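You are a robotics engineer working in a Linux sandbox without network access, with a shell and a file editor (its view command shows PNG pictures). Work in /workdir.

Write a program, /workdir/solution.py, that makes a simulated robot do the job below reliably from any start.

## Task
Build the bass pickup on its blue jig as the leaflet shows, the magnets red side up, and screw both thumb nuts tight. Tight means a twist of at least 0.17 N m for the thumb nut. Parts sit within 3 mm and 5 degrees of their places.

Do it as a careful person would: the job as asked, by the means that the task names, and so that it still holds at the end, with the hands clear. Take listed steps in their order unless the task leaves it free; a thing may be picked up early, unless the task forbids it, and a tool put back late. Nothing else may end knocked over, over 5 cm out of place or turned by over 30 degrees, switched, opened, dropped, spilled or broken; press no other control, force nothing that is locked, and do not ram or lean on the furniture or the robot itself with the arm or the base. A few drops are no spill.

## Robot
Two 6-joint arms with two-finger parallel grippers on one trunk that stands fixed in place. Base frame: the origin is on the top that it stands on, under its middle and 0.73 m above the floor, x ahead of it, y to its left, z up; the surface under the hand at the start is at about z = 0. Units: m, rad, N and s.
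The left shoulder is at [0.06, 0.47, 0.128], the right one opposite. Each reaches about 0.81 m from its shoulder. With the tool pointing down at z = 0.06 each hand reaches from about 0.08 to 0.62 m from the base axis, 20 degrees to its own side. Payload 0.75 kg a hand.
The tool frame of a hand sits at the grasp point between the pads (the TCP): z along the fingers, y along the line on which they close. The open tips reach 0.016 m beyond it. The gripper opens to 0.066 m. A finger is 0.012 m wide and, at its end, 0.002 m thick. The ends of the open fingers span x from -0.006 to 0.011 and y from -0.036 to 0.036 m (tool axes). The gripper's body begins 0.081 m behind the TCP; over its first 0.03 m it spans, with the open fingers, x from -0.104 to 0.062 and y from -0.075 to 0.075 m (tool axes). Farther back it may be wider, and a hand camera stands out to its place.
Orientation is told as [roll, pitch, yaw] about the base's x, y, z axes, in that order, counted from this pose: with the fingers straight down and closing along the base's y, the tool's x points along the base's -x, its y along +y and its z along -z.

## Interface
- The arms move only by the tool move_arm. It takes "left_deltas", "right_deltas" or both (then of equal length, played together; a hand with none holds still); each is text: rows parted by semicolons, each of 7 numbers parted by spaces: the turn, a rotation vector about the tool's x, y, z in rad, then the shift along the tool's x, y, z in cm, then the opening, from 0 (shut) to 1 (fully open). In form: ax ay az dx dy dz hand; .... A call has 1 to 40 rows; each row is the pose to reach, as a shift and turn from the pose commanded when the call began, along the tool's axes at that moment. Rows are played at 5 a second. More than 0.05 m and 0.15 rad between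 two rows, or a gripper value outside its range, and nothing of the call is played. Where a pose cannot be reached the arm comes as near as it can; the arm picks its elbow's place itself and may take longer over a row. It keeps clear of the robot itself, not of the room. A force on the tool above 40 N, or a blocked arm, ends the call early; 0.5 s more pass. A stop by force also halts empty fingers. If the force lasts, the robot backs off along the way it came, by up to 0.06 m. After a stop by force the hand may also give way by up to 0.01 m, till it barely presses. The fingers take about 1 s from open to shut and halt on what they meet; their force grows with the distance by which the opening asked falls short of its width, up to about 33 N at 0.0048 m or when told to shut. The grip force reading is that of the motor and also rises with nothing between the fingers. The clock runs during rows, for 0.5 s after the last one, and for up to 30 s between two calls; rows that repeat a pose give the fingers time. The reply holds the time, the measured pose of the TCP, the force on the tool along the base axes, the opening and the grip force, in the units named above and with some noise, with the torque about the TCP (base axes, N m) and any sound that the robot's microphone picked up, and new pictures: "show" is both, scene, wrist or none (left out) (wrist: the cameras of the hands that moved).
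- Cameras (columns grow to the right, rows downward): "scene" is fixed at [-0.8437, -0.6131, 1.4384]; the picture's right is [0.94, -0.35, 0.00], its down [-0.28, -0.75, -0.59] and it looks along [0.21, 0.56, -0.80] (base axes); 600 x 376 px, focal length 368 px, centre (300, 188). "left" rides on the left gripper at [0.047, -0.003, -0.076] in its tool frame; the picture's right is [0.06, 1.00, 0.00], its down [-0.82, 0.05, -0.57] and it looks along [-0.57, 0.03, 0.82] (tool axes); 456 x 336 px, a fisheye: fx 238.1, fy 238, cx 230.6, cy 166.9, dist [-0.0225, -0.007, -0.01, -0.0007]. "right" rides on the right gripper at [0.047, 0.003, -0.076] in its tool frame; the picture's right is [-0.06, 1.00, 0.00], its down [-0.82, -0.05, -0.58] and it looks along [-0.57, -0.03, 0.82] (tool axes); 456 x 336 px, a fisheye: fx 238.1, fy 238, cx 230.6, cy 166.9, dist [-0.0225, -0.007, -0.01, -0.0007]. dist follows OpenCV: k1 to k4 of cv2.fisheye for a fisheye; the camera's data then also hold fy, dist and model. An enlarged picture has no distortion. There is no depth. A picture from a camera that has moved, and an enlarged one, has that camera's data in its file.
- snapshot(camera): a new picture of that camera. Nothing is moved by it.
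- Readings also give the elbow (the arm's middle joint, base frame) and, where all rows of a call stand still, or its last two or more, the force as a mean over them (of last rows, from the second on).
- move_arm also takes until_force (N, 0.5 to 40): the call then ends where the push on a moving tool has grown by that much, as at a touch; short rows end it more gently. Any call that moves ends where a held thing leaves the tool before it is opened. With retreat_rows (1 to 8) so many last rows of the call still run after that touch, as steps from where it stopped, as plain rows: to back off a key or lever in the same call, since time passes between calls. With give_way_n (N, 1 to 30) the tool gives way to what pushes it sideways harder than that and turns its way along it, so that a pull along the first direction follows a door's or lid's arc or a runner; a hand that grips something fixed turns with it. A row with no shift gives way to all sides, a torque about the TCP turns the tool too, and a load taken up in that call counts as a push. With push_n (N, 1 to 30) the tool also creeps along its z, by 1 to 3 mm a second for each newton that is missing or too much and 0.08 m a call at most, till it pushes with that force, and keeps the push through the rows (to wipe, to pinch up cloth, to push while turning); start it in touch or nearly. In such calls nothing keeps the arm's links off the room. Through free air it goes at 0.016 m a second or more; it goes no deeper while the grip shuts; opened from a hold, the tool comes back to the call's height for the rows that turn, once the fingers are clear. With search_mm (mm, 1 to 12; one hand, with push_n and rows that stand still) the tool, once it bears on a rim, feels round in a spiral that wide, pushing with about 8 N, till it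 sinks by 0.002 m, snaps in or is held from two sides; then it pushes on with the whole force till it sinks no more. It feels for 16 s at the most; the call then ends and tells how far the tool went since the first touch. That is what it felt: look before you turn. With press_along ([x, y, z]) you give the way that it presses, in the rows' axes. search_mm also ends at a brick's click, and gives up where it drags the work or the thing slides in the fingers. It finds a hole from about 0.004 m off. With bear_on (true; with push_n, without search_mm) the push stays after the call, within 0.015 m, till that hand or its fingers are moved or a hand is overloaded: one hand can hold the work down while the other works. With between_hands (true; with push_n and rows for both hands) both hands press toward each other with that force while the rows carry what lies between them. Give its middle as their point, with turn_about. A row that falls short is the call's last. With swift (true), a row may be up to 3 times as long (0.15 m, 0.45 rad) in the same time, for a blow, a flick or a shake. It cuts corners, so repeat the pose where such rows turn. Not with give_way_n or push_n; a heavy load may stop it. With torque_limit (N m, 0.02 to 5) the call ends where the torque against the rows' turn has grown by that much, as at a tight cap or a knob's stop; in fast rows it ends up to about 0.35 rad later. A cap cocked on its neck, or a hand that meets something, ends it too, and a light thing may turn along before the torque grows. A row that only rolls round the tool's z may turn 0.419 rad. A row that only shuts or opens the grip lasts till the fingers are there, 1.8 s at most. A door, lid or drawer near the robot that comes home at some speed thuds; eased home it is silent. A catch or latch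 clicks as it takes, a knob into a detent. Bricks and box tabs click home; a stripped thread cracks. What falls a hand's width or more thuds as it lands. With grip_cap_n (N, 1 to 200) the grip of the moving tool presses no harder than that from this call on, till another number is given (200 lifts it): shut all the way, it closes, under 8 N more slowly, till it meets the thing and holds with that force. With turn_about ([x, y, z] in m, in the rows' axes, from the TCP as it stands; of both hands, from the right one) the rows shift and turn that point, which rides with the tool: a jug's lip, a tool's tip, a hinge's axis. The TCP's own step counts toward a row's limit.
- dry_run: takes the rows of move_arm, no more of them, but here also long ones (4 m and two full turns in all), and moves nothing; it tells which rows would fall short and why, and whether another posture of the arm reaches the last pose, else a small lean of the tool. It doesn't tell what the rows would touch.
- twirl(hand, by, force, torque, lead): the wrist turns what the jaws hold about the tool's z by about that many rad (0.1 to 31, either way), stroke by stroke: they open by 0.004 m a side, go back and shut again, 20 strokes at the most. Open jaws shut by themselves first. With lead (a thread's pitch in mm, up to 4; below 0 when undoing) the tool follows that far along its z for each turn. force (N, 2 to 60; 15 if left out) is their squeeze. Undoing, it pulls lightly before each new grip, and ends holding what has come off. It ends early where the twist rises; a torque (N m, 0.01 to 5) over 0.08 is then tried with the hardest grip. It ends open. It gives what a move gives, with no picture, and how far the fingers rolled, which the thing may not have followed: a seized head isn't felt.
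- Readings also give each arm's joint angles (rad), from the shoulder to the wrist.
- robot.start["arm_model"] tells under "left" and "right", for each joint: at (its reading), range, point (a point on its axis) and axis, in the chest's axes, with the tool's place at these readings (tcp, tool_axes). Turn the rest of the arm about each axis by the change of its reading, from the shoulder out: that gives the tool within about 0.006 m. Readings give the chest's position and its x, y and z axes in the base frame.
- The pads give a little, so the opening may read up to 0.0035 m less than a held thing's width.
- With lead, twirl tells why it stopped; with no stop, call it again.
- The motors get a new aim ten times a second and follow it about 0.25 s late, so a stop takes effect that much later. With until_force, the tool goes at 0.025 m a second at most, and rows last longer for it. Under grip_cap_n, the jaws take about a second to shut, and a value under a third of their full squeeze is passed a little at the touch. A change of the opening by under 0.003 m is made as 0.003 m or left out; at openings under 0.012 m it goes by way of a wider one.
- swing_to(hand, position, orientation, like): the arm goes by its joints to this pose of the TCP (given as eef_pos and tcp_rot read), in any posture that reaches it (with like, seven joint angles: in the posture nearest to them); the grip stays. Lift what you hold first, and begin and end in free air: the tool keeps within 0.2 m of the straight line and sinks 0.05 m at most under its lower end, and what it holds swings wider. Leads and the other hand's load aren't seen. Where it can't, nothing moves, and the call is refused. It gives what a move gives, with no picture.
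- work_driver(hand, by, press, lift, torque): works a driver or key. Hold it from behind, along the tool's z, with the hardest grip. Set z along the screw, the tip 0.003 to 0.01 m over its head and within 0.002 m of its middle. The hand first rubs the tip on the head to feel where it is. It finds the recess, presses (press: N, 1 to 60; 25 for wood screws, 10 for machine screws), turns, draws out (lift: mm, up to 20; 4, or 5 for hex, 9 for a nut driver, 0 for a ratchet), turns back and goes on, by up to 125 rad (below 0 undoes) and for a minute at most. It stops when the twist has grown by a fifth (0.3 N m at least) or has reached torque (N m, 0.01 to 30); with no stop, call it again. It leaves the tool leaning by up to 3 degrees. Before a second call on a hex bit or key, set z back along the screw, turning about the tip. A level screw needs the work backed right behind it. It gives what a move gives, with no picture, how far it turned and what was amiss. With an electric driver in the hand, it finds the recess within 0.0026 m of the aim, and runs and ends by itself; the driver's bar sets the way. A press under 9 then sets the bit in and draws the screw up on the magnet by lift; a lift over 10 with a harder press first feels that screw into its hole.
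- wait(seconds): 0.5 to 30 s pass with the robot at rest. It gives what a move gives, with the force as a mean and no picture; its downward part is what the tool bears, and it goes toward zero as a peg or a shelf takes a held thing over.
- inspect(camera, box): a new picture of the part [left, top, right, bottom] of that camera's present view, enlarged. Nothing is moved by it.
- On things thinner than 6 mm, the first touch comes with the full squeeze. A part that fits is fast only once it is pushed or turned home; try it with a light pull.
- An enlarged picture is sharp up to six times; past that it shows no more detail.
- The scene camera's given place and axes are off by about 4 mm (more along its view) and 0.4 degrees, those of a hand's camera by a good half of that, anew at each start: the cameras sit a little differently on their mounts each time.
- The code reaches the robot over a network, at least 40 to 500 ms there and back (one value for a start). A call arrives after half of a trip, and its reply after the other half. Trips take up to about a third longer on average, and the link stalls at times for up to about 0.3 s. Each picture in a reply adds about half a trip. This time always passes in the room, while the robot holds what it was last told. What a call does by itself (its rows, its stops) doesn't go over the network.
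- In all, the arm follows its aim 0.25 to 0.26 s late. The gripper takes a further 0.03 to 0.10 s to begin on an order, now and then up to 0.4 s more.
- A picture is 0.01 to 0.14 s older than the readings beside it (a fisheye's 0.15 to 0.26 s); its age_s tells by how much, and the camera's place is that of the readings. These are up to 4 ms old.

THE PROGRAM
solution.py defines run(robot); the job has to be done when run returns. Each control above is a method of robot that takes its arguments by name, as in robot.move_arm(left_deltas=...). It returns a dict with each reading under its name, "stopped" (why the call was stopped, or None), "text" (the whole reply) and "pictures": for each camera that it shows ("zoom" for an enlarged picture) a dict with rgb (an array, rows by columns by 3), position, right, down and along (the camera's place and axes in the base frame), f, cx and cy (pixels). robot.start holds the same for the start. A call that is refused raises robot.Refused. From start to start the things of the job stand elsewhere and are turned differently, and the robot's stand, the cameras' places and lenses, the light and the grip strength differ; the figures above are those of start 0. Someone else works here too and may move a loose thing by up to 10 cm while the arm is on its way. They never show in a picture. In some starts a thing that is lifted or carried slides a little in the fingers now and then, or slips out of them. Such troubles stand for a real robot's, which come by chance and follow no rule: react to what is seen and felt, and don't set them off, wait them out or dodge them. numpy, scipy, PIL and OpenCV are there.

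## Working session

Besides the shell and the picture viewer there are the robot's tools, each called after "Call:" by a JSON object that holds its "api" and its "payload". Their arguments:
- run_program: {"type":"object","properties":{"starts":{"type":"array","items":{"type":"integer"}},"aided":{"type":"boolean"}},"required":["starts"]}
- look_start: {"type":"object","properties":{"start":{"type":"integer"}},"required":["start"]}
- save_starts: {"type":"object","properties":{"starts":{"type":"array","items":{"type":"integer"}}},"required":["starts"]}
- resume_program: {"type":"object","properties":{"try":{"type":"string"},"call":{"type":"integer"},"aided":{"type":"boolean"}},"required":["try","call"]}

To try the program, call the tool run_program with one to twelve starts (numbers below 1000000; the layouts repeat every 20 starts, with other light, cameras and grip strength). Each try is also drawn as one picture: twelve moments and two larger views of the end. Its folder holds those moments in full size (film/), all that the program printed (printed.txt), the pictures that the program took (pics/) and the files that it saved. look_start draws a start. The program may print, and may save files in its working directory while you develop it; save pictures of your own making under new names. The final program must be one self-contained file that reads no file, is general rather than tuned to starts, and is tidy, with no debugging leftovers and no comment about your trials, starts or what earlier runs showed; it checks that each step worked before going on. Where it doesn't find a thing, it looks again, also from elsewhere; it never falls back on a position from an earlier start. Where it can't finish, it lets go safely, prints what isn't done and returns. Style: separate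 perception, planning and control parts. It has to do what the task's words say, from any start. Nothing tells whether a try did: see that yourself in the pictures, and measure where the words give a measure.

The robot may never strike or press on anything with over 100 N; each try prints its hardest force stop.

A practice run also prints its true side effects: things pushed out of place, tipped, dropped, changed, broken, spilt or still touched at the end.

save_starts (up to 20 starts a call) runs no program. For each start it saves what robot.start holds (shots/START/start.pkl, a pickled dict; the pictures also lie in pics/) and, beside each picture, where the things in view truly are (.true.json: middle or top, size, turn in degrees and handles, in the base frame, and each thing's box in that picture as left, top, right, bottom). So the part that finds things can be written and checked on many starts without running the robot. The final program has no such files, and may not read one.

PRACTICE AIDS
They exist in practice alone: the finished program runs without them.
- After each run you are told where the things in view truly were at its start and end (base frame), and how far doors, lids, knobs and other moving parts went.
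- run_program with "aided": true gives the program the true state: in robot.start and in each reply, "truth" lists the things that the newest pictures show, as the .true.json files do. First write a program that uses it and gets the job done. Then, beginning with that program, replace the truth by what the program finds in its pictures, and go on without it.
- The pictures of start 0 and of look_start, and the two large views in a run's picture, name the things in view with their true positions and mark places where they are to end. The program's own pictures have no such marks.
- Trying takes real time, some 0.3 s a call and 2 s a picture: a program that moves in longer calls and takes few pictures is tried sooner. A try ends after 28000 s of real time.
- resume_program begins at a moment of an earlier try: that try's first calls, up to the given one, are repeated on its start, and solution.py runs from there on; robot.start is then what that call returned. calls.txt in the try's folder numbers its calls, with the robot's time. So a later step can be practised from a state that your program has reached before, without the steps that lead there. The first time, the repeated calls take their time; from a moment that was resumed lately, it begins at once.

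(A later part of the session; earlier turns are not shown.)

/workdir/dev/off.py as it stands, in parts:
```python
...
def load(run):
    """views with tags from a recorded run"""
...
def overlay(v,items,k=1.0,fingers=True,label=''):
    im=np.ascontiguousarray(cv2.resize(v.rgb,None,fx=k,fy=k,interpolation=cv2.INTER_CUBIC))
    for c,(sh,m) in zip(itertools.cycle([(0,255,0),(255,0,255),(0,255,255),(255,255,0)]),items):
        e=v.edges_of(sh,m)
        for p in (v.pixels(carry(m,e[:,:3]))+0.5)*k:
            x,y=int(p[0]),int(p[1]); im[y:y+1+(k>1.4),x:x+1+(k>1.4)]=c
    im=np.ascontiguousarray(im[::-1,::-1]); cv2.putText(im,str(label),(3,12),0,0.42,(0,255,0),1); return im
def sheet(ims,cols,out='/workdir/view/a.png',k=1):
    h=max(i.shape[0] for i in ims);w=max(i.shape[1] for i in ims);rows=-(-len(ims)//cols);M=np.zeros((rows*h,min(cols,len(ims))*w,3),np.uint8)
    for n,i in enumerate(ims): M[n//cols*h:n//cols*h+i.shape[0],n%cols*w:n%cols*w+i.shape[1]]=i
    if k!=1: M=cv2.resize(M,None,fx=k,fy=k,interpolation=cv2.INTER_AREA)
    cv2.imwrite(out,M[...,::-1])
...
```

```bash
cd /workdir; cat src/20_vision.py
```

```text
# ======================================================================================
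# Perception
# ======================================================================================

def camera_pose(picture):
    axes = np.array([picture["right"], picture["down"], picture["along"]]).T
    return pose(Rotation.from_matrix(axes).as_matrix(), picture["position"])


class Lens:
    """Maps points in a camera's frame to pixels: a pinhole, or a fisheye if dist is given."""

    def __init__(self, picture):
        self.focal = picture["f"]
        self.centre = np.array([picture["cx"], picture["cy"]]) - 0.5
        self.dist = picture.get("dist")
        self.size = np.array(picture["rgb"].shape[1::-1])

    def pixels(self, points):
        if self.dist is None:
            return points[..., :2] / np.maximum(points[..., 2:], 1e-3) * self.focal + self.centre
        radius = np.hypot(points[..., 0], points[..., 1]) + 1e-12
        angle = np.arctan2(radius, points[..., 2])
        bent = angle * np.polyval(np.r_[self.dist[::-1], 1.0], angle ** 2)
        return points[..., :2] * (self.focal * bent / radius)[..., None] + self.centre

    def holds(self, pixels, border=2):
        return ((pixels >= border) & (pixels <= self.size - 1 - border)).all(axis=-1)


def sample(image, pixels):
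    grid = pixels.astype(np.float32)
    values = cv2.remap(image, grid[..., 0], grid[..., 1], cv2.INTER_LINEAR, borderMode=cv2.BORDER_REPLICATE)
    return values.reshape(*pixels.shape[:-1], -1)


class Tones:
    """A picture prepared for finding edges: in all its colours, or by blueness alone."""

    def __init__(self, rgb, tone):
        image = cv2.GaussianBlur(16 * np.sqrt(rgb.astype(np.float32) + 6), (0, 0), 0.7)
        if tone == "blue":
            image = 200 * (image[..., 2:] - image[..., :1]) / image.mean(axis=2, keepdims=True)
        self.image = image
        self.faint = max(1.2, 1.1 * np.median(np.linalg.norm(image[:, 2:] - image[:, :-2], axis=2)))

    @cached_property
    def grain(self):
        """Each pixel's edge direction as (cos 2a, sin 2a), weighted by how clear the edge is."""
        gx, gy = (np.atleast_3d(cv2.Sobel(self.image, cv2.CV_32F, *d, scale=1 / 8)) for d in ((1, 0), (0, 1)))
        doubled = np.dstack([(gx * gx - gy * gy).sum(axis=2), 2 * (gx * gy).sum(axis=2)])
        energy = (gx * gx + gy * gy).sum(axis=2, keepdims=True)
        return doubled / (energy + (2 * self.faint) ** 2)


class View:
    """A hand camera's picture, with the posture and finger opening it was taken at."""

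    def __init__(self, picture, linkage, q, width):
        self.rgb = picture["rgb"]
        self.lens = Lens(picture)
        self.linkage, self.q, self.width = linkage, q, width
        self.tones = lru_cache(partial(Tones, self.rgb))
        self.others = []
        self.locate()

    def locate(self):
        """Places the view by the present calibration."""
        self.tool = self.linkage.true_tool(self.q)
        self.camera = self.tool @ self.linkage.true_mount()
        self.from_base = inverse(self.camera)
        self.eye = self.camera[:3, 3]

    def pixels(self, points):
        return self.lens.pixels(carry(self.from_base, points))

    def sees(self, points, past=None):
        """Which points are in the picture and not behind a finger or another known thing."""
        seen = self.lens.holds(self.pixels(points))
        for shape, m in self.others + [(fingers(self.width), self.tool)]:
            for planes in shape.solids if shape is not past else ():
                seen &= ~blocked(points, self.eye, moved_planes(m, planes), 0.4 * MM)
        return seen

    def edges_of(self, shape, m):
        edges = shape.outline(carry(inverse(m), self.eye))
        return edges[self.sees(carry(m, edges[:, :3]), shape if shape.name == "fingers" else None)]

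    def trace(self, edges, m):
        """Pixels of the edge samples, and the unit normals that point to their right."""
        at = self.pixels(carry(m, edges[:, :3]))
        along = unit(self.pixels(carry(m, edges[:, :3] + 1e-4 * edges[:, 3:6])) - at)
        return at, np.c_[-along[:, 1], along[:, 0]]

    def snap(self, shape, edges, m, reach):
        """Looks across each edge sample for the picture's edge: pixel, normal, clearness."""
        tones = self.tones(shape.tone)
        at, normal = self.trace(edges, m)
        along = np.c_[normal[:, 1], -normal[:, 0]]
        offsets = np.arange(-np.ceil(reach) - 1, np.ceil(reach) + 1.1, 0.5)
        lines = at[:, None] + normal[:, None] * offsets[:, None]
        profile = sum(sample(tones.image, lines + k * along[:, None]) for k in (-1, 0, 1)) / 3
        change = (profile[:, 2:] - profile[:, :-2]) / tones.faint
        strength = np.linalg.norm(change, axis=2) * (edges[:, 6:7] * change.sum(axis=2) <= 0)
        before, here, after = strength[:, :-2], strength[:, 1:-1], strength[:, 2:]
        offsets = offsets[2:-2]
        peaks = here * ((here >= after) & (here > before))
        merit = peaks / (peaks + 4) * np.exp(-0.5 * (offsets / (0.7 * reach)) ** 2)
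        best = (np.arange(len(edges)), np.argmax(merit, axis=1))
        bend = np.minimum(before[best] - 2 * here[best] + after[best], -1e-6)
        offset = offsets[best[1]] + np.clip(0.25 * (before[best] - after[best]) / bend, -0.25, 0.25)
        return at + normal * offset[:, None], normal, peaks[best]

    def scale_at(self, point):
        """Pixels per metre at this point."""
        return self.lens.focal / max(0.02, carry(self.from_base, point)[2])


@dataclass
class Sighting:
    """A shape's fitted pose, and the share of its visible edges that the pictures bear out."""
    shape: Shape
    pose: np.ndarray
    score: float
    count: int
    covariance: np.ndarray


def fit(views, shape, start, spread, reach=2 * MM, prior=None):
    """Pulls a shape onto the pictures' edges. Spread: how far it may be from the prior, per axis."""
    prior = start if prior is None else prior
    spread = np.maximum(spread, 1e-6)
    m = start
    for share in (1.0, 0.7, 0.45, 0.3, 0.2, 0.0):
        found = []
        for view in views:
            edges = view.edges_of(shape, m)
            if len(edges):
                span = np.clip(share * reach * view.scale_at(m[:3, 3]), 2.0, 40.0)
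                found.append((view, edges, span, *view.snap(shape, edges, m, span)))
        if not found:
            return Sighting(shape, m, 0.0, 0, np.diag(spread ** 2))

        def misses(trial):
            return np.concatenate([((view.pixels(carry(trial, edges[:, :3])) - at) * normal).sum(axis=1)
                                   for view, edges, _, at, normal, _ in found])

        clear = np.concatenate([clearness for *_, clearness in found])
        trust = np.clip((clear - 1) / 3, 0, 1)
        softness = np.concatenate([np.full(len(edges), max(0.45, span / 5)) for _, edges, span, *_ in found])
        miss = misses(m)
        slopes = np.array([(misses(m @ nudge(1e-5 * e)) - miss) / 1e-5 for e in np.eye(6)]).T
        away = difference(prior, m)
        step = np.zeros(6)
        for widen in (2.5, 1.5, 1.0, 1.0):
            weights = trust / (1 + ((miss + slopes @ step) / (widen * softness)) ** 2) ** 2 / (3 * softness) ** 2
            covariance = np.linalg.inv(slopes.T @ (weights[:, None] * slopes) + np.diag(spread ** -2.0))
            step = -covariance @ (slopes.T @ (weights * miss) + away / spread ** 2)
        m = m @ nudge(step)
    hits = np.clip(clear - 1, 0, 1) * np.exp(-0.5 * (misses(m) / 0.9) ** 2)
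    return Sighting(shape, m, float(hits.mean()), len(hits), covariance)


def slide(view, shape, poses, span, blur=1.0):
    """Of these poses, each shifted across the picture by up to span, the one that suits it best."""
    scale = view.scale_at(poses[0][:3, 3])
    stride = max(1, int(blur))
    ticks = np.arange(-int(span * scale / stride), int(span * scale / stride) + 1) * stride
    border = ticks[-1] + 1
    grain = cv2.GaussianBlur(view.tones(shape.tone).grain, (0, 0), blur)
    grain = cv2.copyMakeBorder(grain, border, border, border, border, cv2.BORDER_CONSTANT)
    best, best_pose = -np.inf, poses[0]
    for m in poses:
        edges = view.edges_of(shape, m)
        at, normal = view.trace(edges, m)
        merit = np.zeros((len(ticks), len(ticks)), np.float32)
        for (x, y), (nx, ny) in zip(np.round(at).astype(int) + 1, normal):
            patch = grain[y:y + 2 * border - 1:stride, x:x + 2 * border - 1:stride]
            merit += patch @ np.float32([nx * nx - ny * ny, 2 * nx * ny])
        row, column = np.unravel_index(np.argmax(merit), merit.shape)
        if merit[row, column] / (len(edges) + 30) > best:
            best = merit[row, column] / (len(edges) + 30)
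            best_pose = shift(*view.camera[:3, :2] @ (ticks[column], ticks[row]) / scale) @ m
    return best_pose


LOOSE = np.r_[[0.02] * 3, [0.1] * 3]


def acquire(view, shape, rough, span, swing):
    """Fits a shape that may be off by this span and by this swing about its own z."""
    turns = np.linspace(-swing, swing, 1 + 2 * round(swing / 0.035))
    m = slide(view, shape, [rough @ rot_z(a) for a in turns], span, 2.0)
    return fit([view], shape, fit([view], shape, m, LOOSE, 3 * MM).pose, LOOSE, 1 * MM)
```

```bash
cd /workdir; cat src/30_kin.py src/35_calib.py src/50_arm.py
```

```text
class Linkage:
    """An arm's joints, and how its true pose differs from what the motors read."""

    JOINTS = [0, 1, 3, 4, 5, 6]
    # Joint offsets, camera shift, camera turn, and sag of shoulder, elbow and wrist.
    EXPECTED = np.r_[np.zeros(12), 0.2, 0.25, 0.0]
    SPREAD = np.r_[[0.025] * 5, 0.05, [0.003] * 3, [0.005] * 3, 0.3, 0.3, 0.4]

    def __init__(self, start, side):
        model = start["arm_model"][side]
        chest = pose(np.array(start["chest axes"]).T, start["chest position"])
        self.zero = np.array(model["at"])[self.JOINTS]
        self.limits = np.array(model["range"])[self.JOINTS]
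        self.points = carry(chest, np.array(model["point"])[self.JOINTS])
        self.axes = unit(np.array(model["axis"])[self.JOINTS] @ chest[:3, :3].T)
        axes = Rotation.from_matrix(np.array(model["tool_axes"]).T).as_matrix()
        self.tool = chest @ pose(axes, model["tcp"])
        self.shoulder = self.points[1]
        self.mount = inverse(self.tool) @ camera_pose(start["pictures"][side])
        self.errors = self.EXPECTED.copy()

    def forward(self, q):
        """The tool's pose and the Jacobian at these joint angles."""
        m, points, axes = np.eye(4), np.empty((6, 3)), np.empty((6, 3))
        for j in range(6):
            points[j], axes[j] = carry(m, self.points[j]), m[:3, :3] @ self.axes[j]
            step = turn(self.axes[j] * (q[j] - self.zero[j]))
            step[:3, 3] = self.points[j] - step[:3, :3] @ self.points[j]
            m = m @ step
        m = m @ self.tool
        return m, np.vstack([np.cross(axes, m[:3, 3] - points).T, axes.T])

    def solve(self, target, q):
        """The joint angles near q that give this pose, or None."""
        q = np.array(q, float)
        for _ in range(40):
            m, jacobian = self.forward(q)
            miss = np.r_[target[:3, 3] - m[:3, 3], rotvec_of(target @ inverse(m))]
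            if np.abs(miss).max() < 2e-6:
                return q
            step = np.linalg.solve(jacobian.T @ jacobian + 1e-7 * np.eye(6), jacobian.T @ miss)
            q += step * min(1.0, 0.4 / np.abs(step).max())
        return None

    def droop(self, q):
        """How far the arm's weight pulls each motor off its aim."""
        m, jacobian = self.forward(q)
        hand, wrist = (-jacobian[2] - np.cross(jacobian[3:].T, -back * m[:3, 2])[:, 2] for back in (0.13, 0.2))
        return hand * (0, 0.019, 0.046, 0.1, 0.07, 0) + np.eye(6)[1] * 0.036 * (wrist[1] - wrist[2])

    def bend(self, q, errors):
        """True joint angles less read ones."""
        return errors[:6] + np.r_[0, errors[12:14], errors[14], errors[14], 0] * self.droop(q)

    def true_tool(self, q, errors=None):
        errors = self.errors if errors is None else errors
        return self.forward(q + self.bend(q, errors))[0]

    def true_mount(self, errors=None):
        errors = self.errors if errors is None else errors
        return nudge(errors[6:12]) @ self.mount

    def true_camera(self, q, errors=None):
        return self.true_tool(q, errors) @ self.true_mount(errors)

    def joints_for(self, target, near=None):
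        """The readings at which the tool truly has this pose, or None if out of range."""
        q = self.solve(target, self._guess(target) if near is None else near)
        if q is None:
            return None
        if near is None:
            q[5] = wrap(q[5])
        q = q - self.bend(q - self.errors[:6], self.errors)
        inside = (q > self.limits[:, 0] + 0.05) & (q < self.limits[:, 1] - 0.05)
        return q if inside.all() else None

    def _guess(self, target):
        """An elbow-up posture that faces the target, with the hand rolled to suit."""
        q = np.array([self.zero[0], 0.2, 1.5, 0.0, 1.4, 0.0])
        now = self.points[4] - self.shoulder
        wanted = self.wrist(target) - self.shoulder
        q[0] += self.axes[0, 2] * wrap(np.arctan2(wanted[1], wanted[0]) - np.arctan2(now[1], now[0]))
        m, jacobian = self.forward(q)
        across = m[:3, :3].T @ target[:3, 1]
        q[5] = np.arctan2(-across[0], across[1]) * np.sign(jacobian[3:, 5] @ m[:3, 2])
        return q

    def wrist(self, tool):
        return carry(tool @ inverse(self.tool), self.points[4])



class Calibration:
    """Finds the arms' errors from sightings of the fingers and of level things at rest."""

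    FLOOR = np.diag(np.r_[[0.15 * MM] * 3, [1e-3] * 3] ** 2)

    def __init__(self, linkages):
        self.linkages = linkages
        self.records = []
        self.places = {}

    def add(self, view, sighting):
        weight = np.linalg.inv(np.linalg.cholesky(sighting.covariance / 4 + self.FLOOR))
        self.records.append((view, sighting.shape, view.from_base @ sighting.pose, weight))

    def solve(self):
        """Sets the linkages' errors and refines the places, whose heights are taken as known."""
        size = len(Linkage.SPREAD) * len(self.linkages)

        def unpack(x):
            errors = Linkage.EXPECTED + x[:size].reshape(len(self.linkages), -1) * Linkage.SPREAD
            moves = x[size:].reshape(-1, 4) * (0.1, 0.1, 0.3 * MM, 0.5)
            places = {shape: shift(*move[:3]) @ m @ rot_z(move[3])
                      for (shape, m), move in zip(self.places.items(), moves)}
            return dict(zip(self.linkages, errors)), places

        def misses(x):
            errors, places = unpack(x)
            rows = [x]
            for view, shape, relative, weight in self.records:
                tool = view.linkage.true_tool(view.q, errors[view.linkage])
                seen = tool @ view.linkage.true_mount(errors[view.linkage]) @ relative
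                rows.append(weight @ difference(seen, places.get(shape, tool)))
            return np.concatenate(rows)

        x = least_squares(misses, np.zeros(size + 4 * len(self.places)), max_nfev=4).x
        errors, self.places = unpack(least_squares(misses, x, loss="cauchy", f_scale=2.5, max_nfev=8).x)
        for linkage in self.linkages:
            linkage.errors = errors[linkage]
        for view, *_ in self.records:
            view.locate()


class Arm:
    """Moves one soft arm to true poses, working against the friction in its joints.

    A joint comes to rest anywhere in a band around its aim. A pull beyond the band makes it
    slip by some millirad; a smaller one makes it creep, which is slow but exact.
    """

    LAG = np.array([6.0, 11.0, 6.0, 2.0, 1.0, 4.0]) * 1e-3      # how far a moving joint trails, rad
    HOLD = np.array([4.5, 9.0, 4.0, 2.5, 2.5, 3.0]) * 1e-3      # pull that a joint at rest bears, rad
    CREEP_TIME = 25.0                                           # s, for a joint at rest to follow
    ROW_TIME = 0.2
    FULL_WIDTH = 0.066

    def __init__(self, robot, side):
        self.robot, self.side = robot, side
        self.linkage = Linkage(robot.start, side)
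        self.opening = 1.0
        self.bias = np.zeros(6)
        self.read(robot.start)
        self.rebase()

    # ---- readings ----

    def read(self, reply):
        side = self.side
        rotation = Rotation.from_euler("xyz", reply[side + "_tcp_rot"]).as_matrix() @ TOOL_DOWN
        rough = np.array(reply[side + "_joint angles"])[Linkage.JOINTS]
        exact = self.linkage.solve(pose(rotation, reply[side + "_eef_pos"]), rough)
        self.q = rough if exact is None or np.abs(exact - rough).max() > 0.05 else exact
        self.width = reply[side + "_gripper_width"]
        self.reply = reply

    @property
    def tool(self):
        return self.linkage.true_tool(self.q)

    def photograph(self, box=None):
        """A picture from the hand camera, enlarged to the box if one is given."""
        if box is None:
            picture = self.robot.snapshot(camera=self.side)["pictures"][self.side]
        else:
            picture = self.robot.inspect(camera=self.side, box=box)["pictures"]["zoom"]
        return View(picture, self.linkage, self.q.copy(), self.width)

    # ---- rows ----

    def _command_for(self, q):
        return self.linkage.forward(q - self.linkage.droop(q) - self.bias)[0]

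    def rebase(self):
        """Takes the present posture for the one commanded."""
        self.aim = self.q.copy()
        self.sent = self._command_for(self.q)

    def play(self, path, width=None, **options):
        """Sends joint postures as rows; tells whether they were played to the end."""
        if width is not None:
            self.opening = float(np.clip(width / self.FULL_WIDTH, 0, 1))
        while len(path):
            turned = np.abs(np.array(path[:40]) - self.aim)[:, [0, 3, 4, 5]].sum(axis=1)
            count = max(1, int(np.argmax(np.r_[turned > 2.8, True])))
            part, path = path[:count], path[count:]
            steps = [difference(self.sent, self._command_for(q)) for q in part]
            rows = "; ".join(" ".join("%.5f" % v for v in (*step[3:], *step[:3] * 100, self.opening)) for step in steps)
            self.read(self.robot.move_arm(**{self.side + "_deltas": rows}, **options))
            self.aim, self.sent = np.array(part[-1]), self._command_for(part[-1])
            if self.reply["stopped"]:
                self.rebase()
                return False
        return True

    def _spaced(self, postures, step):
        """Postures along the given ones, at most a step apart, easing in and out."""
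        dense = np.vstack([np.linspace(a, b, 12, endpoint=False) for a, b in zip(postures, postures[1:])]
                          + [postures[-1]])
        tools = [self.linkage.forward(q)[0] for q in dense]
        effort = np.cumsum([0] + [max(gap(a, b) / step, np.linalg.norm(difference(a, b)[3:]) / 0.11, 1e-9)
                                  for a, b in zip(tools, tools[1:])])
        count = int(np.ceil(effort[-1])) + 1
        pace = np.minimum(1.0, 0.5 * np.minimum(np.arange(count) + 1, count - np.arange(count)))
        marks = np.cumsum(pace) / pace.sum() * effort[-1]
        return [np.array([np.interp(mark, effort, dense[:, j]) for j in range(6)]) for mark in marks]

    def line(self, target):
        """Postures that take the tool straight to the target, or None."""
        start, q = self.tool, self.q
        swing = difference(start, target)[3:]
        postures = []
        for share in np.linspace(0, 1, 2 + int(gap(start, target) / 0.02))[1:]:
            place = start[:3, 3] + share * (target[:3, 3] - start[:3, 3])
            q = self.linkage.joints_for(pose((start @ turn(share * swing))[:3, :3], place), q)
            if q is None:
                return None
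            postures.append(q)
        return postures

    # ---- moves ----

    def follow(self, postures, step=0.035, width=None, **options):
        """Goes through the postures in free air, leading each joint by its friction."""
        path = self._spaced([self.q] + list(postures), step)
        way, led = np.zeros(6), []
        for before, q in zip([self.q] + path, path):
            way = np.where(np.abs(q - before) > 5e-4, np.sign(q - before), way)
            led.append(q + way * self.LAG)
        done = self.play(led + [led[-1], path[-1]], width, **options)
        miss = self.q - self.aim
        if done and (np.abs(miss) > 3 * self.HOLD + 0.008).any():
            self.rebase()
        return done

    def straight(self, target, step=0.02, width=None, **options):
        postures = self.line(target)
        return postures is not None and self.follow(postures, step, width, **options)

    def centre(self, goal):
        """Rocks the joints to rest in the middle of their bands, which shows where those lie."""
        swing = np.array([1.5, 2.0, -1.5, 1.0, 1.0, 1.2]) * 0.01
        self.play([goal + share * swing for share in (1, -0.8, 0.62, -0.47, 0.34, -0.22, 0.1, 0) for _ in range(2)])
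        self.bias += 0.7 * (self.q - goal)
        self.aim = self.aim + 0.7 * (self.q - goal)

    def settle(self, target, point, tolerance, height_tolerance, yaw_tolerance=0.02, rounds=14):
        """Brings a point that rides with the tool onto its place at a nearby target pose."""
        goal = self.linkage.joints_for(target, self.q)
        if goal is None:
            return False
        extra = np.zeros(6)
        hold = self.HOLD.copy()
        for _ in range(rounds):
            tool, jacobian = self.tool, self.linkage.forward(self.q)[1]
            miss = carry(target, point) - carry(tool, point)
            yaw = rotvec_of(target @ inverse(tool))[2]
            off = np.hypot(*miss[:2])
            if off < tolerance and abs(miss[2]) < height_tolerance and abs(yaw) < yaw_tolerance:
                return True
            lever = jacobian[:3] + np.cross(jacobian[3:].T, tool[:3, :3] @ point).T
            slopes = np.vstack([lever, jacobian[5]])
            scale = 1 / np.array([tolerance, tolerance, height_tolerance, yaw_tolerance])
            wanted = np.r_[miss, yaw]
            if off > tolerance + 1.2 * MM or abs(miss[2]) > height_tolerance + 2.5 * MM or abs(yaw) > yaw_tolerance + 0.004:
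                extra = self._slip(slopes * scale[:, None], wanted * scale, goal, extra)
            else:
                hold = self._creep(slopes * scale[:, None], wanted * scale, hold)
            TRACE(miss, yaw)
        return False

    def _slip(self, slopes, wanted, goal, extra):
        """Pulls the joints that are well off past their friction; returns the extra lead they need."""
        before = self.q.copy()
        wrist = (goal - before) * (np.abs(goal - before) > 0.012) * (0, 0, 0, 1, 1, 0)
        free = slopes[:, [0, 1, 2, 5]]
        need = wrist.copy()
        need[[0, 1, 2, 5]] = np.linalg.solve(free.T @ free + np.eye(4) / 0.006 ** 2, free.T @ (wanted - slopes @ wrist))
        need *= np.abs(need) > 2e-3
        way = np.sign(need)
        extra = extra * (extra * way > 0)
        self.play([before + need + way * self.LAG + extra] * 3 + [before + need])
        TRACE('slip', need, self.q - before)
        stuck = (self.q - before) * way < 0.4 * np.abs(need)
        return np.where(stuck, extra + way * 2e-3, 0.0)

    def _creep(self, slopes, wanted, hold):
        """Lets the joints creep toward the goal; returns the pulls that they have been seen to bear."""
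        before = self.q.copy()
        for seconds in (1.0, 2.0, 3.0, 5.0):
            most = hold * seconds / self.CREEP_TIME
            share = lsq_linear(np.vstack([slopes * most, 0.1 * np.eye(6)]), np.r_[wanted, np.zeros(6)], (-1, 1)).x
            if np.linalg.norm(slopes @ (share * most) - wanted) < 0.4:
                break
        self.play([before + share * hold] * round(seconds / self.ROW_TIME) + [before + share * most])
        surplus = self.q - before - share * most
        TRACE('creep', seconds, share * hold, self.q - before)
        slipped = np.abs(surplus) > 2e-3
        learnt = np.clip(0.25 * surplus * self.CREEP_TIME / 5.0, -1.5e-3, 1.5e-3)
        self.bias += learnt
        self.aim = self.aim + learnt
        return np.where(slipped, 0.75 * hold, hold)

    def grip(self, width, force=None):
        """Opens or shuts the fingers with the arm at rest."""
        options = {} if force is None else {"grip_cap_n": force}
        self.play([self.aim] * 2, width, **options)


def TRACE(*a): pass
```

```bash
cd /workdir; cat dev/harness.py dev/common.py dev/e7.py dev/off.py dev/cal.py dev/dims.py dev/recon2.py build.py
```

```text
# ---------------- dev harness (not part of the final program) ----------------
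import pickle as _pk, time as _time, traceback as _tb, io as _io, sys as _sys
class Rec:
    """Records every call and reply."""
    def __init__(s, robot):
        s._r = robot; s.start = robot.start; s.Refused = robot.Refused; s.log = [('start', {}, robot.start)]; s.truth = robot.start.get('truth'); s.n = 0; s.t = 0
    def __getattr__(s, name):
        f = getattr(s._r, name)
        def call(**kw):
            r = f(**kw); s.n += 1; s.t = r.get('time', s.t)
            s.log.append((name, kw, r))
            if r.get('truth'): s.truth = r['truth']
            return r
        return call
    def mark(s, tag, **kw): s.log.append(('mark', dict(tag=tag, **kw), {}))
_OUT = None; REC = None
def say(*a):
    with np.printoptions(precision=2, suppress=True, linewidth=200):
        print('[%d %.0fs]' % (REC.n, REC.t), *a, file=_OUT); _OUT.flush()
def harness(robot, body):
    global _OUT, REC
    _OUT = open('dev.txt', 'w'); REC = Rec(robot); t = _time.time()
    try: body(REC)
    except Exception: say(_tb.format_exc()); print(_tb.format_exc()[-600:])
    say('real %.0f s' % (_time.time() - t))
    _pk.dump(REC.log, open('log.pkl', 'wb'))
def truth_of(name, things=None):
    return [t for t in (things or REC.truth) if t['name'] == name]
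def top_pose(t): return shift(t['centre'][0], t['centre'][1], t['foot_top_z'][1]) @ rot_z(t['yaw'] * DEG)
def stance(arm, target, distance, yaw, pitch, row=130):
    rotation = rot_z(yaw) @ rot_y(pitch) @ pose(TOOL_DOWN)
    a = (row - 167) / 238
    return shift(*(np.array(target) - carry(rotation @ arm.linkage.true_mount(), distance * np.array([0, np.sin(a), np.cos(a)])))) @ rotation
def box_for(arm, pts, margin=12):
    lens = Lens(REC.start['pictures']['left'])
    px = lens.pixels(carry(inverse(arm.linkage.true_camera(arm.q)), pts))
    return [int(v) for v in np.r_[np.maximum(px.min(0) - margin, 0), np.minimum(px.max(0) + margin, lens.size)]]
def go(arm, tool, z=0.13):
    q = arm.linkage.joints_for(tool)
    if q is None: say('unreachable', tool[:3, 3]); return False
    via = []
    if gap(tool, arm.tool) > 0.05 and min(tool[2, 3], arm.tool[2, 3]) < z - 0.03:
        via = [arm.linkage.joints_for(raised(m, max(0, z - m[2, 3])), k) for m, k in ((arm.tool, arm.q), (tool, q))]
    return arm.follow([k for k in via if k is not None] + [q])
def views(arm, tag, M, half, lst, margin=12, row=130):
    out = []
    for d, yaw, pitch in lst:
        if go(arm, stance(arm, M[:3, 3], d, yaw, pitch, row)):
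            REC.mark(tag, side=arm.side, M=M); out.append(arm.photograph(box_for(arm, carry(M, block(*half, 0, -0.02)), margin)))
    return out
def dev_calibrate(L, R):
    F = top_pose(truth_of('spacer frame')[0]); fy = F[1, 3]
    JG = shift(0.32, fy - 0.205, 0.0372) @ rot_z(-np.pi / 2); H = shift(0.365, fy - 0.415, 0.020) @ rot_z(-np.pi / 2)
    C = Calibration([L.linkage, R.linkage]); C.places = {FRAME: F, HOLDER: H}
    def fing(arm):
        arm.grip(0.04); arm.play([arm.aim] * 2); REC.mark('finger', side=arm.side); v = arm.photograph([150, 100, 310, 240]); C.add(v, acquire(v, fingers(v.width), v.tool, .008, 0)); arm.grip(0.066)
    go(R, shift(0.3, -0.35, 0.22) @ pose(TOOL_DOWN))
    for v in views(L, 'frame', F, (.07, .025), [(0.2, 1.3, 0.0), (0.19, 0, 0.3), (0.25, -0.6, -0.3), (0.16, -1.57, 0.0), (0.26, -1.57, 0.35), (0.19, -2.9, 0.0)]): C.add(v, acquire(v, FRAME, F, .04, .14))
    J = views(L, 'jig', JG, (.085, .045), [(0.22, -2.6, 0.0), (0.19, -1.57, -0.1)], row=110); fing(L)
    go(L, shift(0.3, 0.35, 0.22) @ pose(TOOL_DOWN))
    for v in views(R, 'holder', H, (.09, .045), [(0.22, -1.3, 0.0), (0.22, 0, 0.3), (0.27, 0.6, -0.3), (0.2, 1.57, 0.0), (0.27, 1.57, 0.3), (0.22, 2.9, 0.0)]): C.add(v, acquire(v, HOLDER, H, .04, .14))
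    J += views(R, 'jig', JG, (.085, .045), [(0.2, 1.57, -0.25), (0.22, 0.6, -0.3)], row=110); fing(R)
    go(R, shift(0.3, -0.35, 0.22) @ pose(TOOL_DOWN))
    C.solve(); C.places[JIG] = JG
    for v in J:
        v.locate(); m = slide(v, JIG, [JG @ rot_z(a) for a in (-.035, 0, .035)], .025, 2.); m[:3, 3] = v.eye + (m[:3, 3] - v.eye) * (JG[2, 3] - v.eye[2]) / (m[2, 3] - v.eye[2])
        m = fit([v], JIG, m, np.r_[.01, .01, .001, .005, .005, .05], 3 * MM).pose; C.add(v, fit([v], JIG, m, LOOSE, 1 * MM))
    C.solve(); return C
def TRACE(*a): say('   ', *[x * 1e3 if isinstance(x, (np.ndarray, np.floating)) else x for x in a])
def body(robot):
    L, R = Arm(robot, 'left'), Arm(robot, 'right'); T = robot.start['truth']
    C = dev_calibrate(L, R); JG = C.places[JIG]
    def centre(t): return shift(*t['centre']) @ rot_z(t['yaw'] * DEG)
    def part(name, k, half, ds):
        t = truth_of(name, T)[k]; M = centre(t); arm = L if M[1, 3] > 0.03 else R; s = 1 if arm is L else -1; other = R if arm is L else L
        go(other, shift(0.3, -s * 0.35, 0.22) @ pose(TOOL_DOWN))
        yaws = [-3.0, -2.3, -1.6, -0.9] if M[0, 3] < 0.2 else [-2.4, -1.4, -0.4, 0.6]
        views(arm, name, M, half, [(d, s * y, p) for (d, p), y in zip(ds, yaws)], 16, 120)
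    ds = [(0.15, 0), (0.17, -0.2), (0.14, 0), (0.17, -0.25)]
    part('bar magnet', 1, (.017, .004), ds); part('baseplate', 0, (.07, .025), ds[:3]); part('pickup cover', 0, (.07, .025), ds); part('thumb nut', 0, (.012, .012), ds)
    part('wound coil', 0, (.044, .011), ds); part('wound coil', 1, (.044, .011), ds); part('pole piece', 2, (.008, .008), ds)
    rng = np.random.default_rng(0); tip = np.array([3.5, 0, 30]) * MM
    for arm, other, s in ((L, R, 1), (R, L, -1)):
        go(other, shift(0.3, -s * 0.35, 0.22) @ pose(TOOL_DOWN))
        for k in range(4):
            tg = shift(0.32 + rng.uniform(-.02, .02), JG[1, 3] + s * rng.uniform(0, .05), 0.10) @ rot_z(-s * 1.57) @ rot_y(-0.2 * (s < 0)) @ pose(TOOL_DOWN)
            go(arm, raised(tg, 0.03)); t0, n0 = robot.t, robot.n
            if k % 2: arm.straight(tg)
            else: g = arm.linkage.joints_for(tg); arm.straight(tg); arm.centre(g); say('centre', (arm.q - g) * 1e3, arm.bias * 1e3)
            ok = arm.settle(tg, tip, 0.2 * MM, 0.7 * MM, 0.004); say('settle', arm.side, k, ok, (carry(arm.tool, tip) - carry(tg, tip)) * 1e3, rotvec_of(arm.tool @ inverse(tg)) * 1e3, robot.n - n0, round(robot.t - t0, 1), arm.bias * 1e3)
def run(robot): harness(robot, body)
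import sys,pickle,glob; sys.path.insert(0,'/workdir/dev')
from sol import *
np.set_printoptions(linewidth=200,suppress=True,precision=2)
def truth_of(things,name): return [t for t in things if t['name']==name]
def top_pose(t): return shift(t['centre'][0], t['centre'][1], t['foot_top_z'][1]) @ rot_z(t['yaw'] * DEG)
def load(run):
    """views with tags from a recorded run"""
    log=pickle.load(open(f'/workdir/runs/{run}/log.pkl','rb'));st=log[0][2]
    class R: start=st
    arms={s:Arm(R,s) for s in('left','right')};V=[];tag=None;n=0;mk={}
    for name,kw,r in log[1:]:
        if name=='mark': tag=kw['tag'];mk=kw;continue
        n+=1
        if 'left_eef_pos' in r:
            for a in arms.values(): a.read(r)
        if name in('inspect','snapshot') and kw['camera']!='scene':
            a=arms[kw['camera']];pic=list(r['pictures'].values())[0]
            v=View(pic,a.linkage,a.q.copy(),a.width);v.tag=tag;v.side=a.side;v.truth=r.get('truth');v.n=n;v.mark=mk;V.append(v)
    return st,arms,V
def overlay(v,items,k=1.0,fingers=True,label=''):
    im=np.ascontiguousarray(cv2.resize(v.rgb,None,fx=k,fy=k,interpolation=cv2.INTER_CUBIC))
    for c,(sh,m) in zip(itertools.cycle([(0,255,0),(255,0,255),(0,255,255),(255,255,0)]),items):
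        e=v.edges_of(sh,m)
        for p in (v.pixels(carry(m,e[:,:3]))+0.5)*k:
            x,y=int(p[0]),int(p[1]); im[y:y+1+(k>1.4),x:x+1+(k>1.4)]=c
    im=np.ascontiguousarray(im[::-1,::-1]); cv2.putText(im,str(label),(3,12),0,0.42,(0,255,0),1); return im
def sheet(ims,cols,out='/workdir/view/a.png',k=1):
    h=max(i.shape[0] for i in ims);w=max(i.shape[1] for i in ims);rows=-(-len(ims)//cols);M=np.zeros((rows*h,min(cols,len(ims))*w,3),np.uint8)
    for n,i in enumerate(ims): M[n//cols*h:n//cols*h+i.shape[0],n%cols*w:n%cols*w+i.shape[1]]=i
    if k!=1: M=cv2.resize(M,None,fx=k,fy=k,interpolation=cv2.INTER_AREA)
    cv2.imwrite(out,M[...,::-1])
def ortho(v,z,x0,x1,y0,y1,res=0.25*MM):
    X,Y=np.meshgrid(np.arange(x1,x0,-res),np.arange(y1,y0,-res),indexing='ij')
    px=v.pixels(np.dstack([X,Y,np.full_like(X,z)]));im=sample(v.rgb,px);im[~v.lens.holds(px)]=0;return im
from dims import *
def cal(run):
    st,arms,V=load(run);F=top_pose(truth_of(st['truth'],'spacer frame')[0]);C=Calibration([a.linkage for a in arms.values()])
    P=C.places={FRAME:F,HOLDER:shift(.365,F[1,3]-.415,.020)@rot_z(-np.pi/2)};S={'frame':FRAME,'holder':HOLDER}
    for v in V:
        if v.tag in S:C.add(v,acquire(v,S[v.tag],P[S[v.tag]],.04,.14))
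        if v.tag=='finger' and v.width>.03:C.add(v,acquire(v,fingers(v.width),v.tool,.008,0))
    C.solve();P=C.places;P[JIG]=shift(.32,F[1,3]-.205,.0372)@rot_z(-np.pi/2)
    for v in V:v.locate()
    for v in V:
        if v.tag=='jig':
            m=slide(v,JIG,[P[JIG]@rot_z(a) for a in(-.035,0,.035)],.025,2.);m=raised(level(m),0);m[:3,3]=v.eye+(m[:3,3]-v.eye)*(P[JIG][2,3]-v.eye[2])/(m[2,3]-v.eye[2])
            m=fit([v],JIG,m,np.r_[.01,.01,.001,.005,.005,.05],3*MM).pose;C.add(v,fit([v],JIG,m,LOOSE,1*MM))
    C.solve()
    for v in V:v.locate()
    return st,arms,V,C.places,C.records
def jig(d):
    return Shape('jig',[rectangle(d['jx']*MM,d['jy']*MM,0,contrast=1,rim=True,spacing=3.1*MM),rectangle(d['bx']*MM,d['by']*MM,-d['jh']*MM,contrast=1,rim=True,spacing=3.1*MM)]+[circle(x,0,d['tip']*MM,d['tr']*MM,10,contrast=-1,rim=True) for x in(-STUD_X,STUD_X)],
      [np.vstack([block(d['jx']*MM,d['jy']*MM,0,0),block(d['bx']*MM,d['by']*MM,-d['jh']*MM,-d['jh']*MM)])],[(x,d['sr']*MM,26*MM,17*MM) for x in(-STUD_X,STUD_X)],tone='blue')
def holder(d):
    return Shape('holder',[rectangle(d['hx']*MM,d['hy']*MM,0,spacing=3.1*MM)]+[circle(x*d['hp']*MM,y*d['hr']*MM,0,d['hh']*MM,16,True,1) for x in(-1.5,-.5,.5,1.5) for y in(-1,1)],[block(d['hx']*MM,d['hy']*MM,0,-9*MM)])
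if __name__=='__main__':
  for run in '0126':
    st,arms,V,P,rec=cal('009_start'+run);print([round(s.score,2) for v,s in rec]);print([(a.linkage.errors*1e3).round(1) for a in arms.values()])
    print({k.name:np.r_[m[:3,3]*1e3,heading(m)/DEG].round(1).tolist() for k,m in P.items()})
    for a in arms.values():a.linkage.held=Linkage.EXPECTED.copy();a.linkage.held[6:12]=a.linkage.errors[6:12];a.linkage.tight=np.r_[[1]*6,[.1]*3,[.3]*3,[.3]*3]
    d=dict(hx=87.5,hy=42.,hp=45.,hr=25.,hh=5.3,jx=84.5,jy=44.5,bx=84.5,by=44.5,jh=20,tip=29.,tr=2.,sr=3.)
    Q={'frame':P[FRAME],'jig':P[JIG],'holder':P[HOLDER]};mk={'frame':lambda d:FRAME,'jig':jig,'holder':holder}
    obs=[(v,v.tag) for v in V if v.tag in Q]+[(v,'jig') for v in V if v.tag=='survey' and v.sees(P[JIG][None,:3,3])[0]]
    d,Q=jointfit(obs,mk,d,Q,iters=2,reach=10,verbose=False);d,Q=jointfit(obs,mk,d,Q,iters=3)
    if run=='0':sheet([overlay(v,[(mk[v.tag](d),Q[v.tag])]) for v in V if v.tag in('jig',)]+[(np.clip(V[8].tones('blue').image*2+128,0,255).astype(np.uint8)*np.ones(3,np.uint8))[::-1,::-1]],3)
from off import *
def jointfit(obs,makers,dims,poses,free_err=True,iters=4,reach=2.5,level=True,verbose=True):
    """obs: list of (view,name). makers: name->fn(dims)->edges(n,7) fixed count or Shape. poses: name->4x4 (z is free)."""
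    lks=list({id(v.linkage):v.linkage for v,_ in obs}.values());names=list(poses);keys=list(dims)
    for it in range(iters):
        M=[]
        for v,n in obs:
            v.locate();sh=makers[n](dims);m=poses[n]
            own=getattr(v,'own',{}).get(n) if it==0 else None
            m=m if own is None else own
            eye=carry(inverse(m),v.eye);e=v.edges_of(sh,m)
            if not len(e):continue
            at,nrm,st=v.snap(sh,e,m,reach);w=np.clip((st-1)/3,0,1)
            # dims jacobian by nearest sample
            D=[]
            full=lambda s:np.vstack([s.edges[:,:3]]+[flank(s,eye)])
            f0=full(sh);idx=np.argmin(np.linalg.norm(e[:,None,:3]-f0[None],axis=2),1)
            for k in keys:
                f1=full(makers[n]({**dims,k:dims[k]+1e-4}))
                D.append((f1-f0)[idx]/1e-4 if f1.shape==f0.shape else np.zeros((len(e),3)))
            M.append((v,n,e,at,nrm,w,np.array(D).reshape(len(keys),len(e),3)))
        ne=15*len(lks)*free_err
        def unpack(x):
            err=[l.errors+x[15*i:15*i+15]*1e-3 if free_err else l.errors for i,l in enumerate(lks)]
            P={n:poses[n]@nudge(x[ne+6*i:ne+6*i+6]*1e-3*([1,1,1,0,0,1] if level else 1)) for i,n in enumerate(names)}
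            return err,P,x[ne+6*len(names):]
        def res(x):
            err,P,dd=unpack(x);R=[((e-getattr(l,'held',Linkage.EXPECTED))/(Linkage.SPREAD*getattr(l,'tight',1))) for l,e in zip(lks,err)]+[x*1e-3,dd*.05]
            if 'frame' in P:R.append([(P['frame'][2,3]-.028)/1e-4])
            for v,n,e,at,nrm,w,D in M:
                C=inverse(v.linkage.true_camera(v.q,err[lks.index(v.linkage)]))
                R.append(((v.lens.pixels(carry(C@P[n],e[:,:3]+np.tensordot(dd,D,1)))-at)*nrm).sum(1)*w)
            return np.concatenate(R)
        x=np.zeros(ne+6*len(names)+len(keys))
        for k in range(3):
            r=res(x);J=np.array([(res(x+1e-2*e)-r)/1e-2 for e in np.eye(len(x))]).T
            W=1/(1+(r/(0.6 if it or k else 30))**2);W[:15*len(lks)+len(x)+len(keys)+1]=1
            H=J.T@(W[:,None]*J);x-=np.linalg.solve(H,J.T@(W*r))
        err,poses,dd=unpack(x);dims={k:dims[k]+d for k,d in zip(keys,dd)}
        for l,e in zip(lks,err):l.errors=e
    for v,_ in obs:v.locate()
    if verbose:print('med px',np.median(np.abs(res(x)[100:])).round(2),{k:round(float(d),2) for k,d in dims.items()},{n:np.r_[m[:3,3]*1e3,heading(m)/DEG].round(1).tolist() for n,m in poses.items()})
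    return dims,poses
def flank(s,eye):
    t=Shape.__new__(Shape);t.edges=np.zeros((0,8));t.flanks=s.flanks;t.solids=[];return t.outline(eye)[:,:3]
from off import *
from recon import parse
def data(run,side):
    log=pickle.load(open(f'/workdir/runs/{run}/log.pkl','rb'));st=log[0][2]
    class R: start=st
    a=Arm(R,side);lk=a.linkage;q0=a.q.copy();out=[];n=0
    for name,kw,r in log[1:]:
        if name=='mark':continue
        n+=1;qb=a.q.copy()
        if 'left_eef_pos' in r:a.read(r)
        if name=='move_arm' and side+'_deltas' in kw: out.append((n,parse(kw[side+'_deltas']),qb,a.q.copy()))
    return lk,q0,out
def cmds(lk,q0,out,g,mode):
    C=lk.forward(q0+g)[0];L=[]
    for n,rows,qb,qa in out:
        x=rows[-1];M=lk.forward(qb)[0][:3,:3]
        A=C[:3,:3] if mode in(0,2) else M; B=C[:3,:3] if mode in (0,1) else M
        C=pose(turn(B@x[:3])[:3,:3]@C[:3,:3],C[:3,3]+A@x[3:6]/100);L.append(C)
    return L
if __name__=='__main__':
 for run in('009_start0','009_start2','009_start1'):
  for side in('left','right'):
    lk,q0,out=data(run,side);big=[i for i,o in enumerate(out) if np.linalg.norm(o[1][-1][3:6])>3]
    lev=[]
    for i in big:
        m,J=lk.forward(out[i][3]);lev.append(J[2]+np.cross(J[3:].T,-0.13*m[:3,2])[:,2])
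    lev=np.array(lev)
    for mode,free in((0,0),(0,1),(1,1),(2,1),(3,1)):
        def res(p):
            L=cmds(lk,q0,out,p[:6],mode)
            return np.r_[np.concatenate([out[i][3]-lk.solve(L[i],out[i][3])-free*(p[6:12]+p[12:18]*lev[k]) for k,i in enumerate(big)])*1e3,p*30]
        p=np.zeros(18)
        for it in range(2):
            r=res(p);J=np.array([(res(p+1e-3*e)-r)/1e-3 for e in np.eye(18)]).T;p-=np.linalg.lstsq(J,r,rcond=None)[0]
        print(run,side,mode,free,res(p)[:-18].reshape(-1,6).std(0),(p*1e3).round(0))
import sys,glob
parts=[open(f).read() for f in sorted(glob.glob('/workdir/src/*.py'))]
extra=[open(f).read() for f in sys.argv[1:]]
open('/workdir/solution.py','w').write(''.join(parts)+''.join('\n\n'+e for e in extra))
open('/workdir/dev/sol.py','w').write(''.join(parts))
```

View /workdir/start0/pics/000_scene.png

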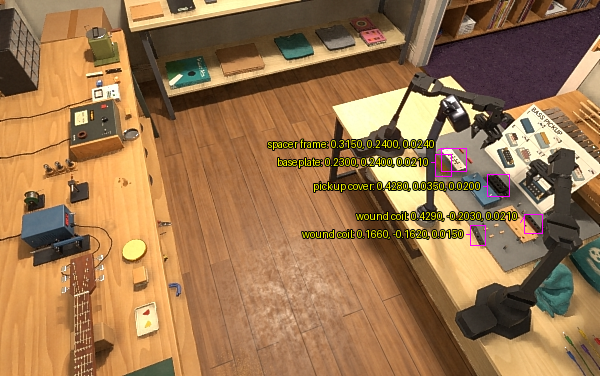

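```bash
cd /workdir/dev; cat > a.py <<'E'
from off import *
st,arms,V=load('010_start0')
for v in V: print(v.n,v.tag,v.side,end='; ')
W=[v for v in V if v.tag in('bar magnet','baseplate','pickup cover','thumb nut')]
sheet([overlay(v,[],label=v.tag) for v in W],4,k=0.9)
print(); print(st['truth'][0]); print(sorted({t['name'] for t in st['truth']}))
E
python3 a.py
```

```text
3 frame left; 5 frame left; 7 frame left; 9 frame left; 11 frame left; 13 frame left; 15 jig left; 17 jig left; 20 finger left; 24 holder right; 26 holder right; 28 holder right; 30 holder right; 32 holder right; 34 holder right; 36 jig right; 38 jig right; 41 finger right; 46 bar magnet left; 48 bar magnet left; 50 bar magnet left; 52 bar magnet left; 56 baseplate left; 58 baseplate left; 60 baseplate left; 64 pickup cover left; 66 pickup cover left; 68 pickup cover left; 70 pickup cover left; 74 thumb nut right; 76 thumb nut right; 78 thumb nut right; 80 thumb nut right; 83 wound coil right; 85 wound coil right; 87 wound coil right; 89 wound coil right; 93 wound coil right; 95 wound coil right; 97 wound coil right; 99 wound coil right; 103 pole piece right; 105 pole piece right; 107 pole piece right; 109 pole piece right; 
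{'name': 'baseplate', 'centre': [0.23, 0.24, 0.021], 'size': [0.14, 0.05, 0.002], 'yaw': -90.0, 'tilt': 0, 'foot_top_z': [0.02, 0.023]}
['bar magnet', 'baseplate', 'pickup cover', 'pole piece', 'spacer frame', 'thumb nut', 'wound coil']
```

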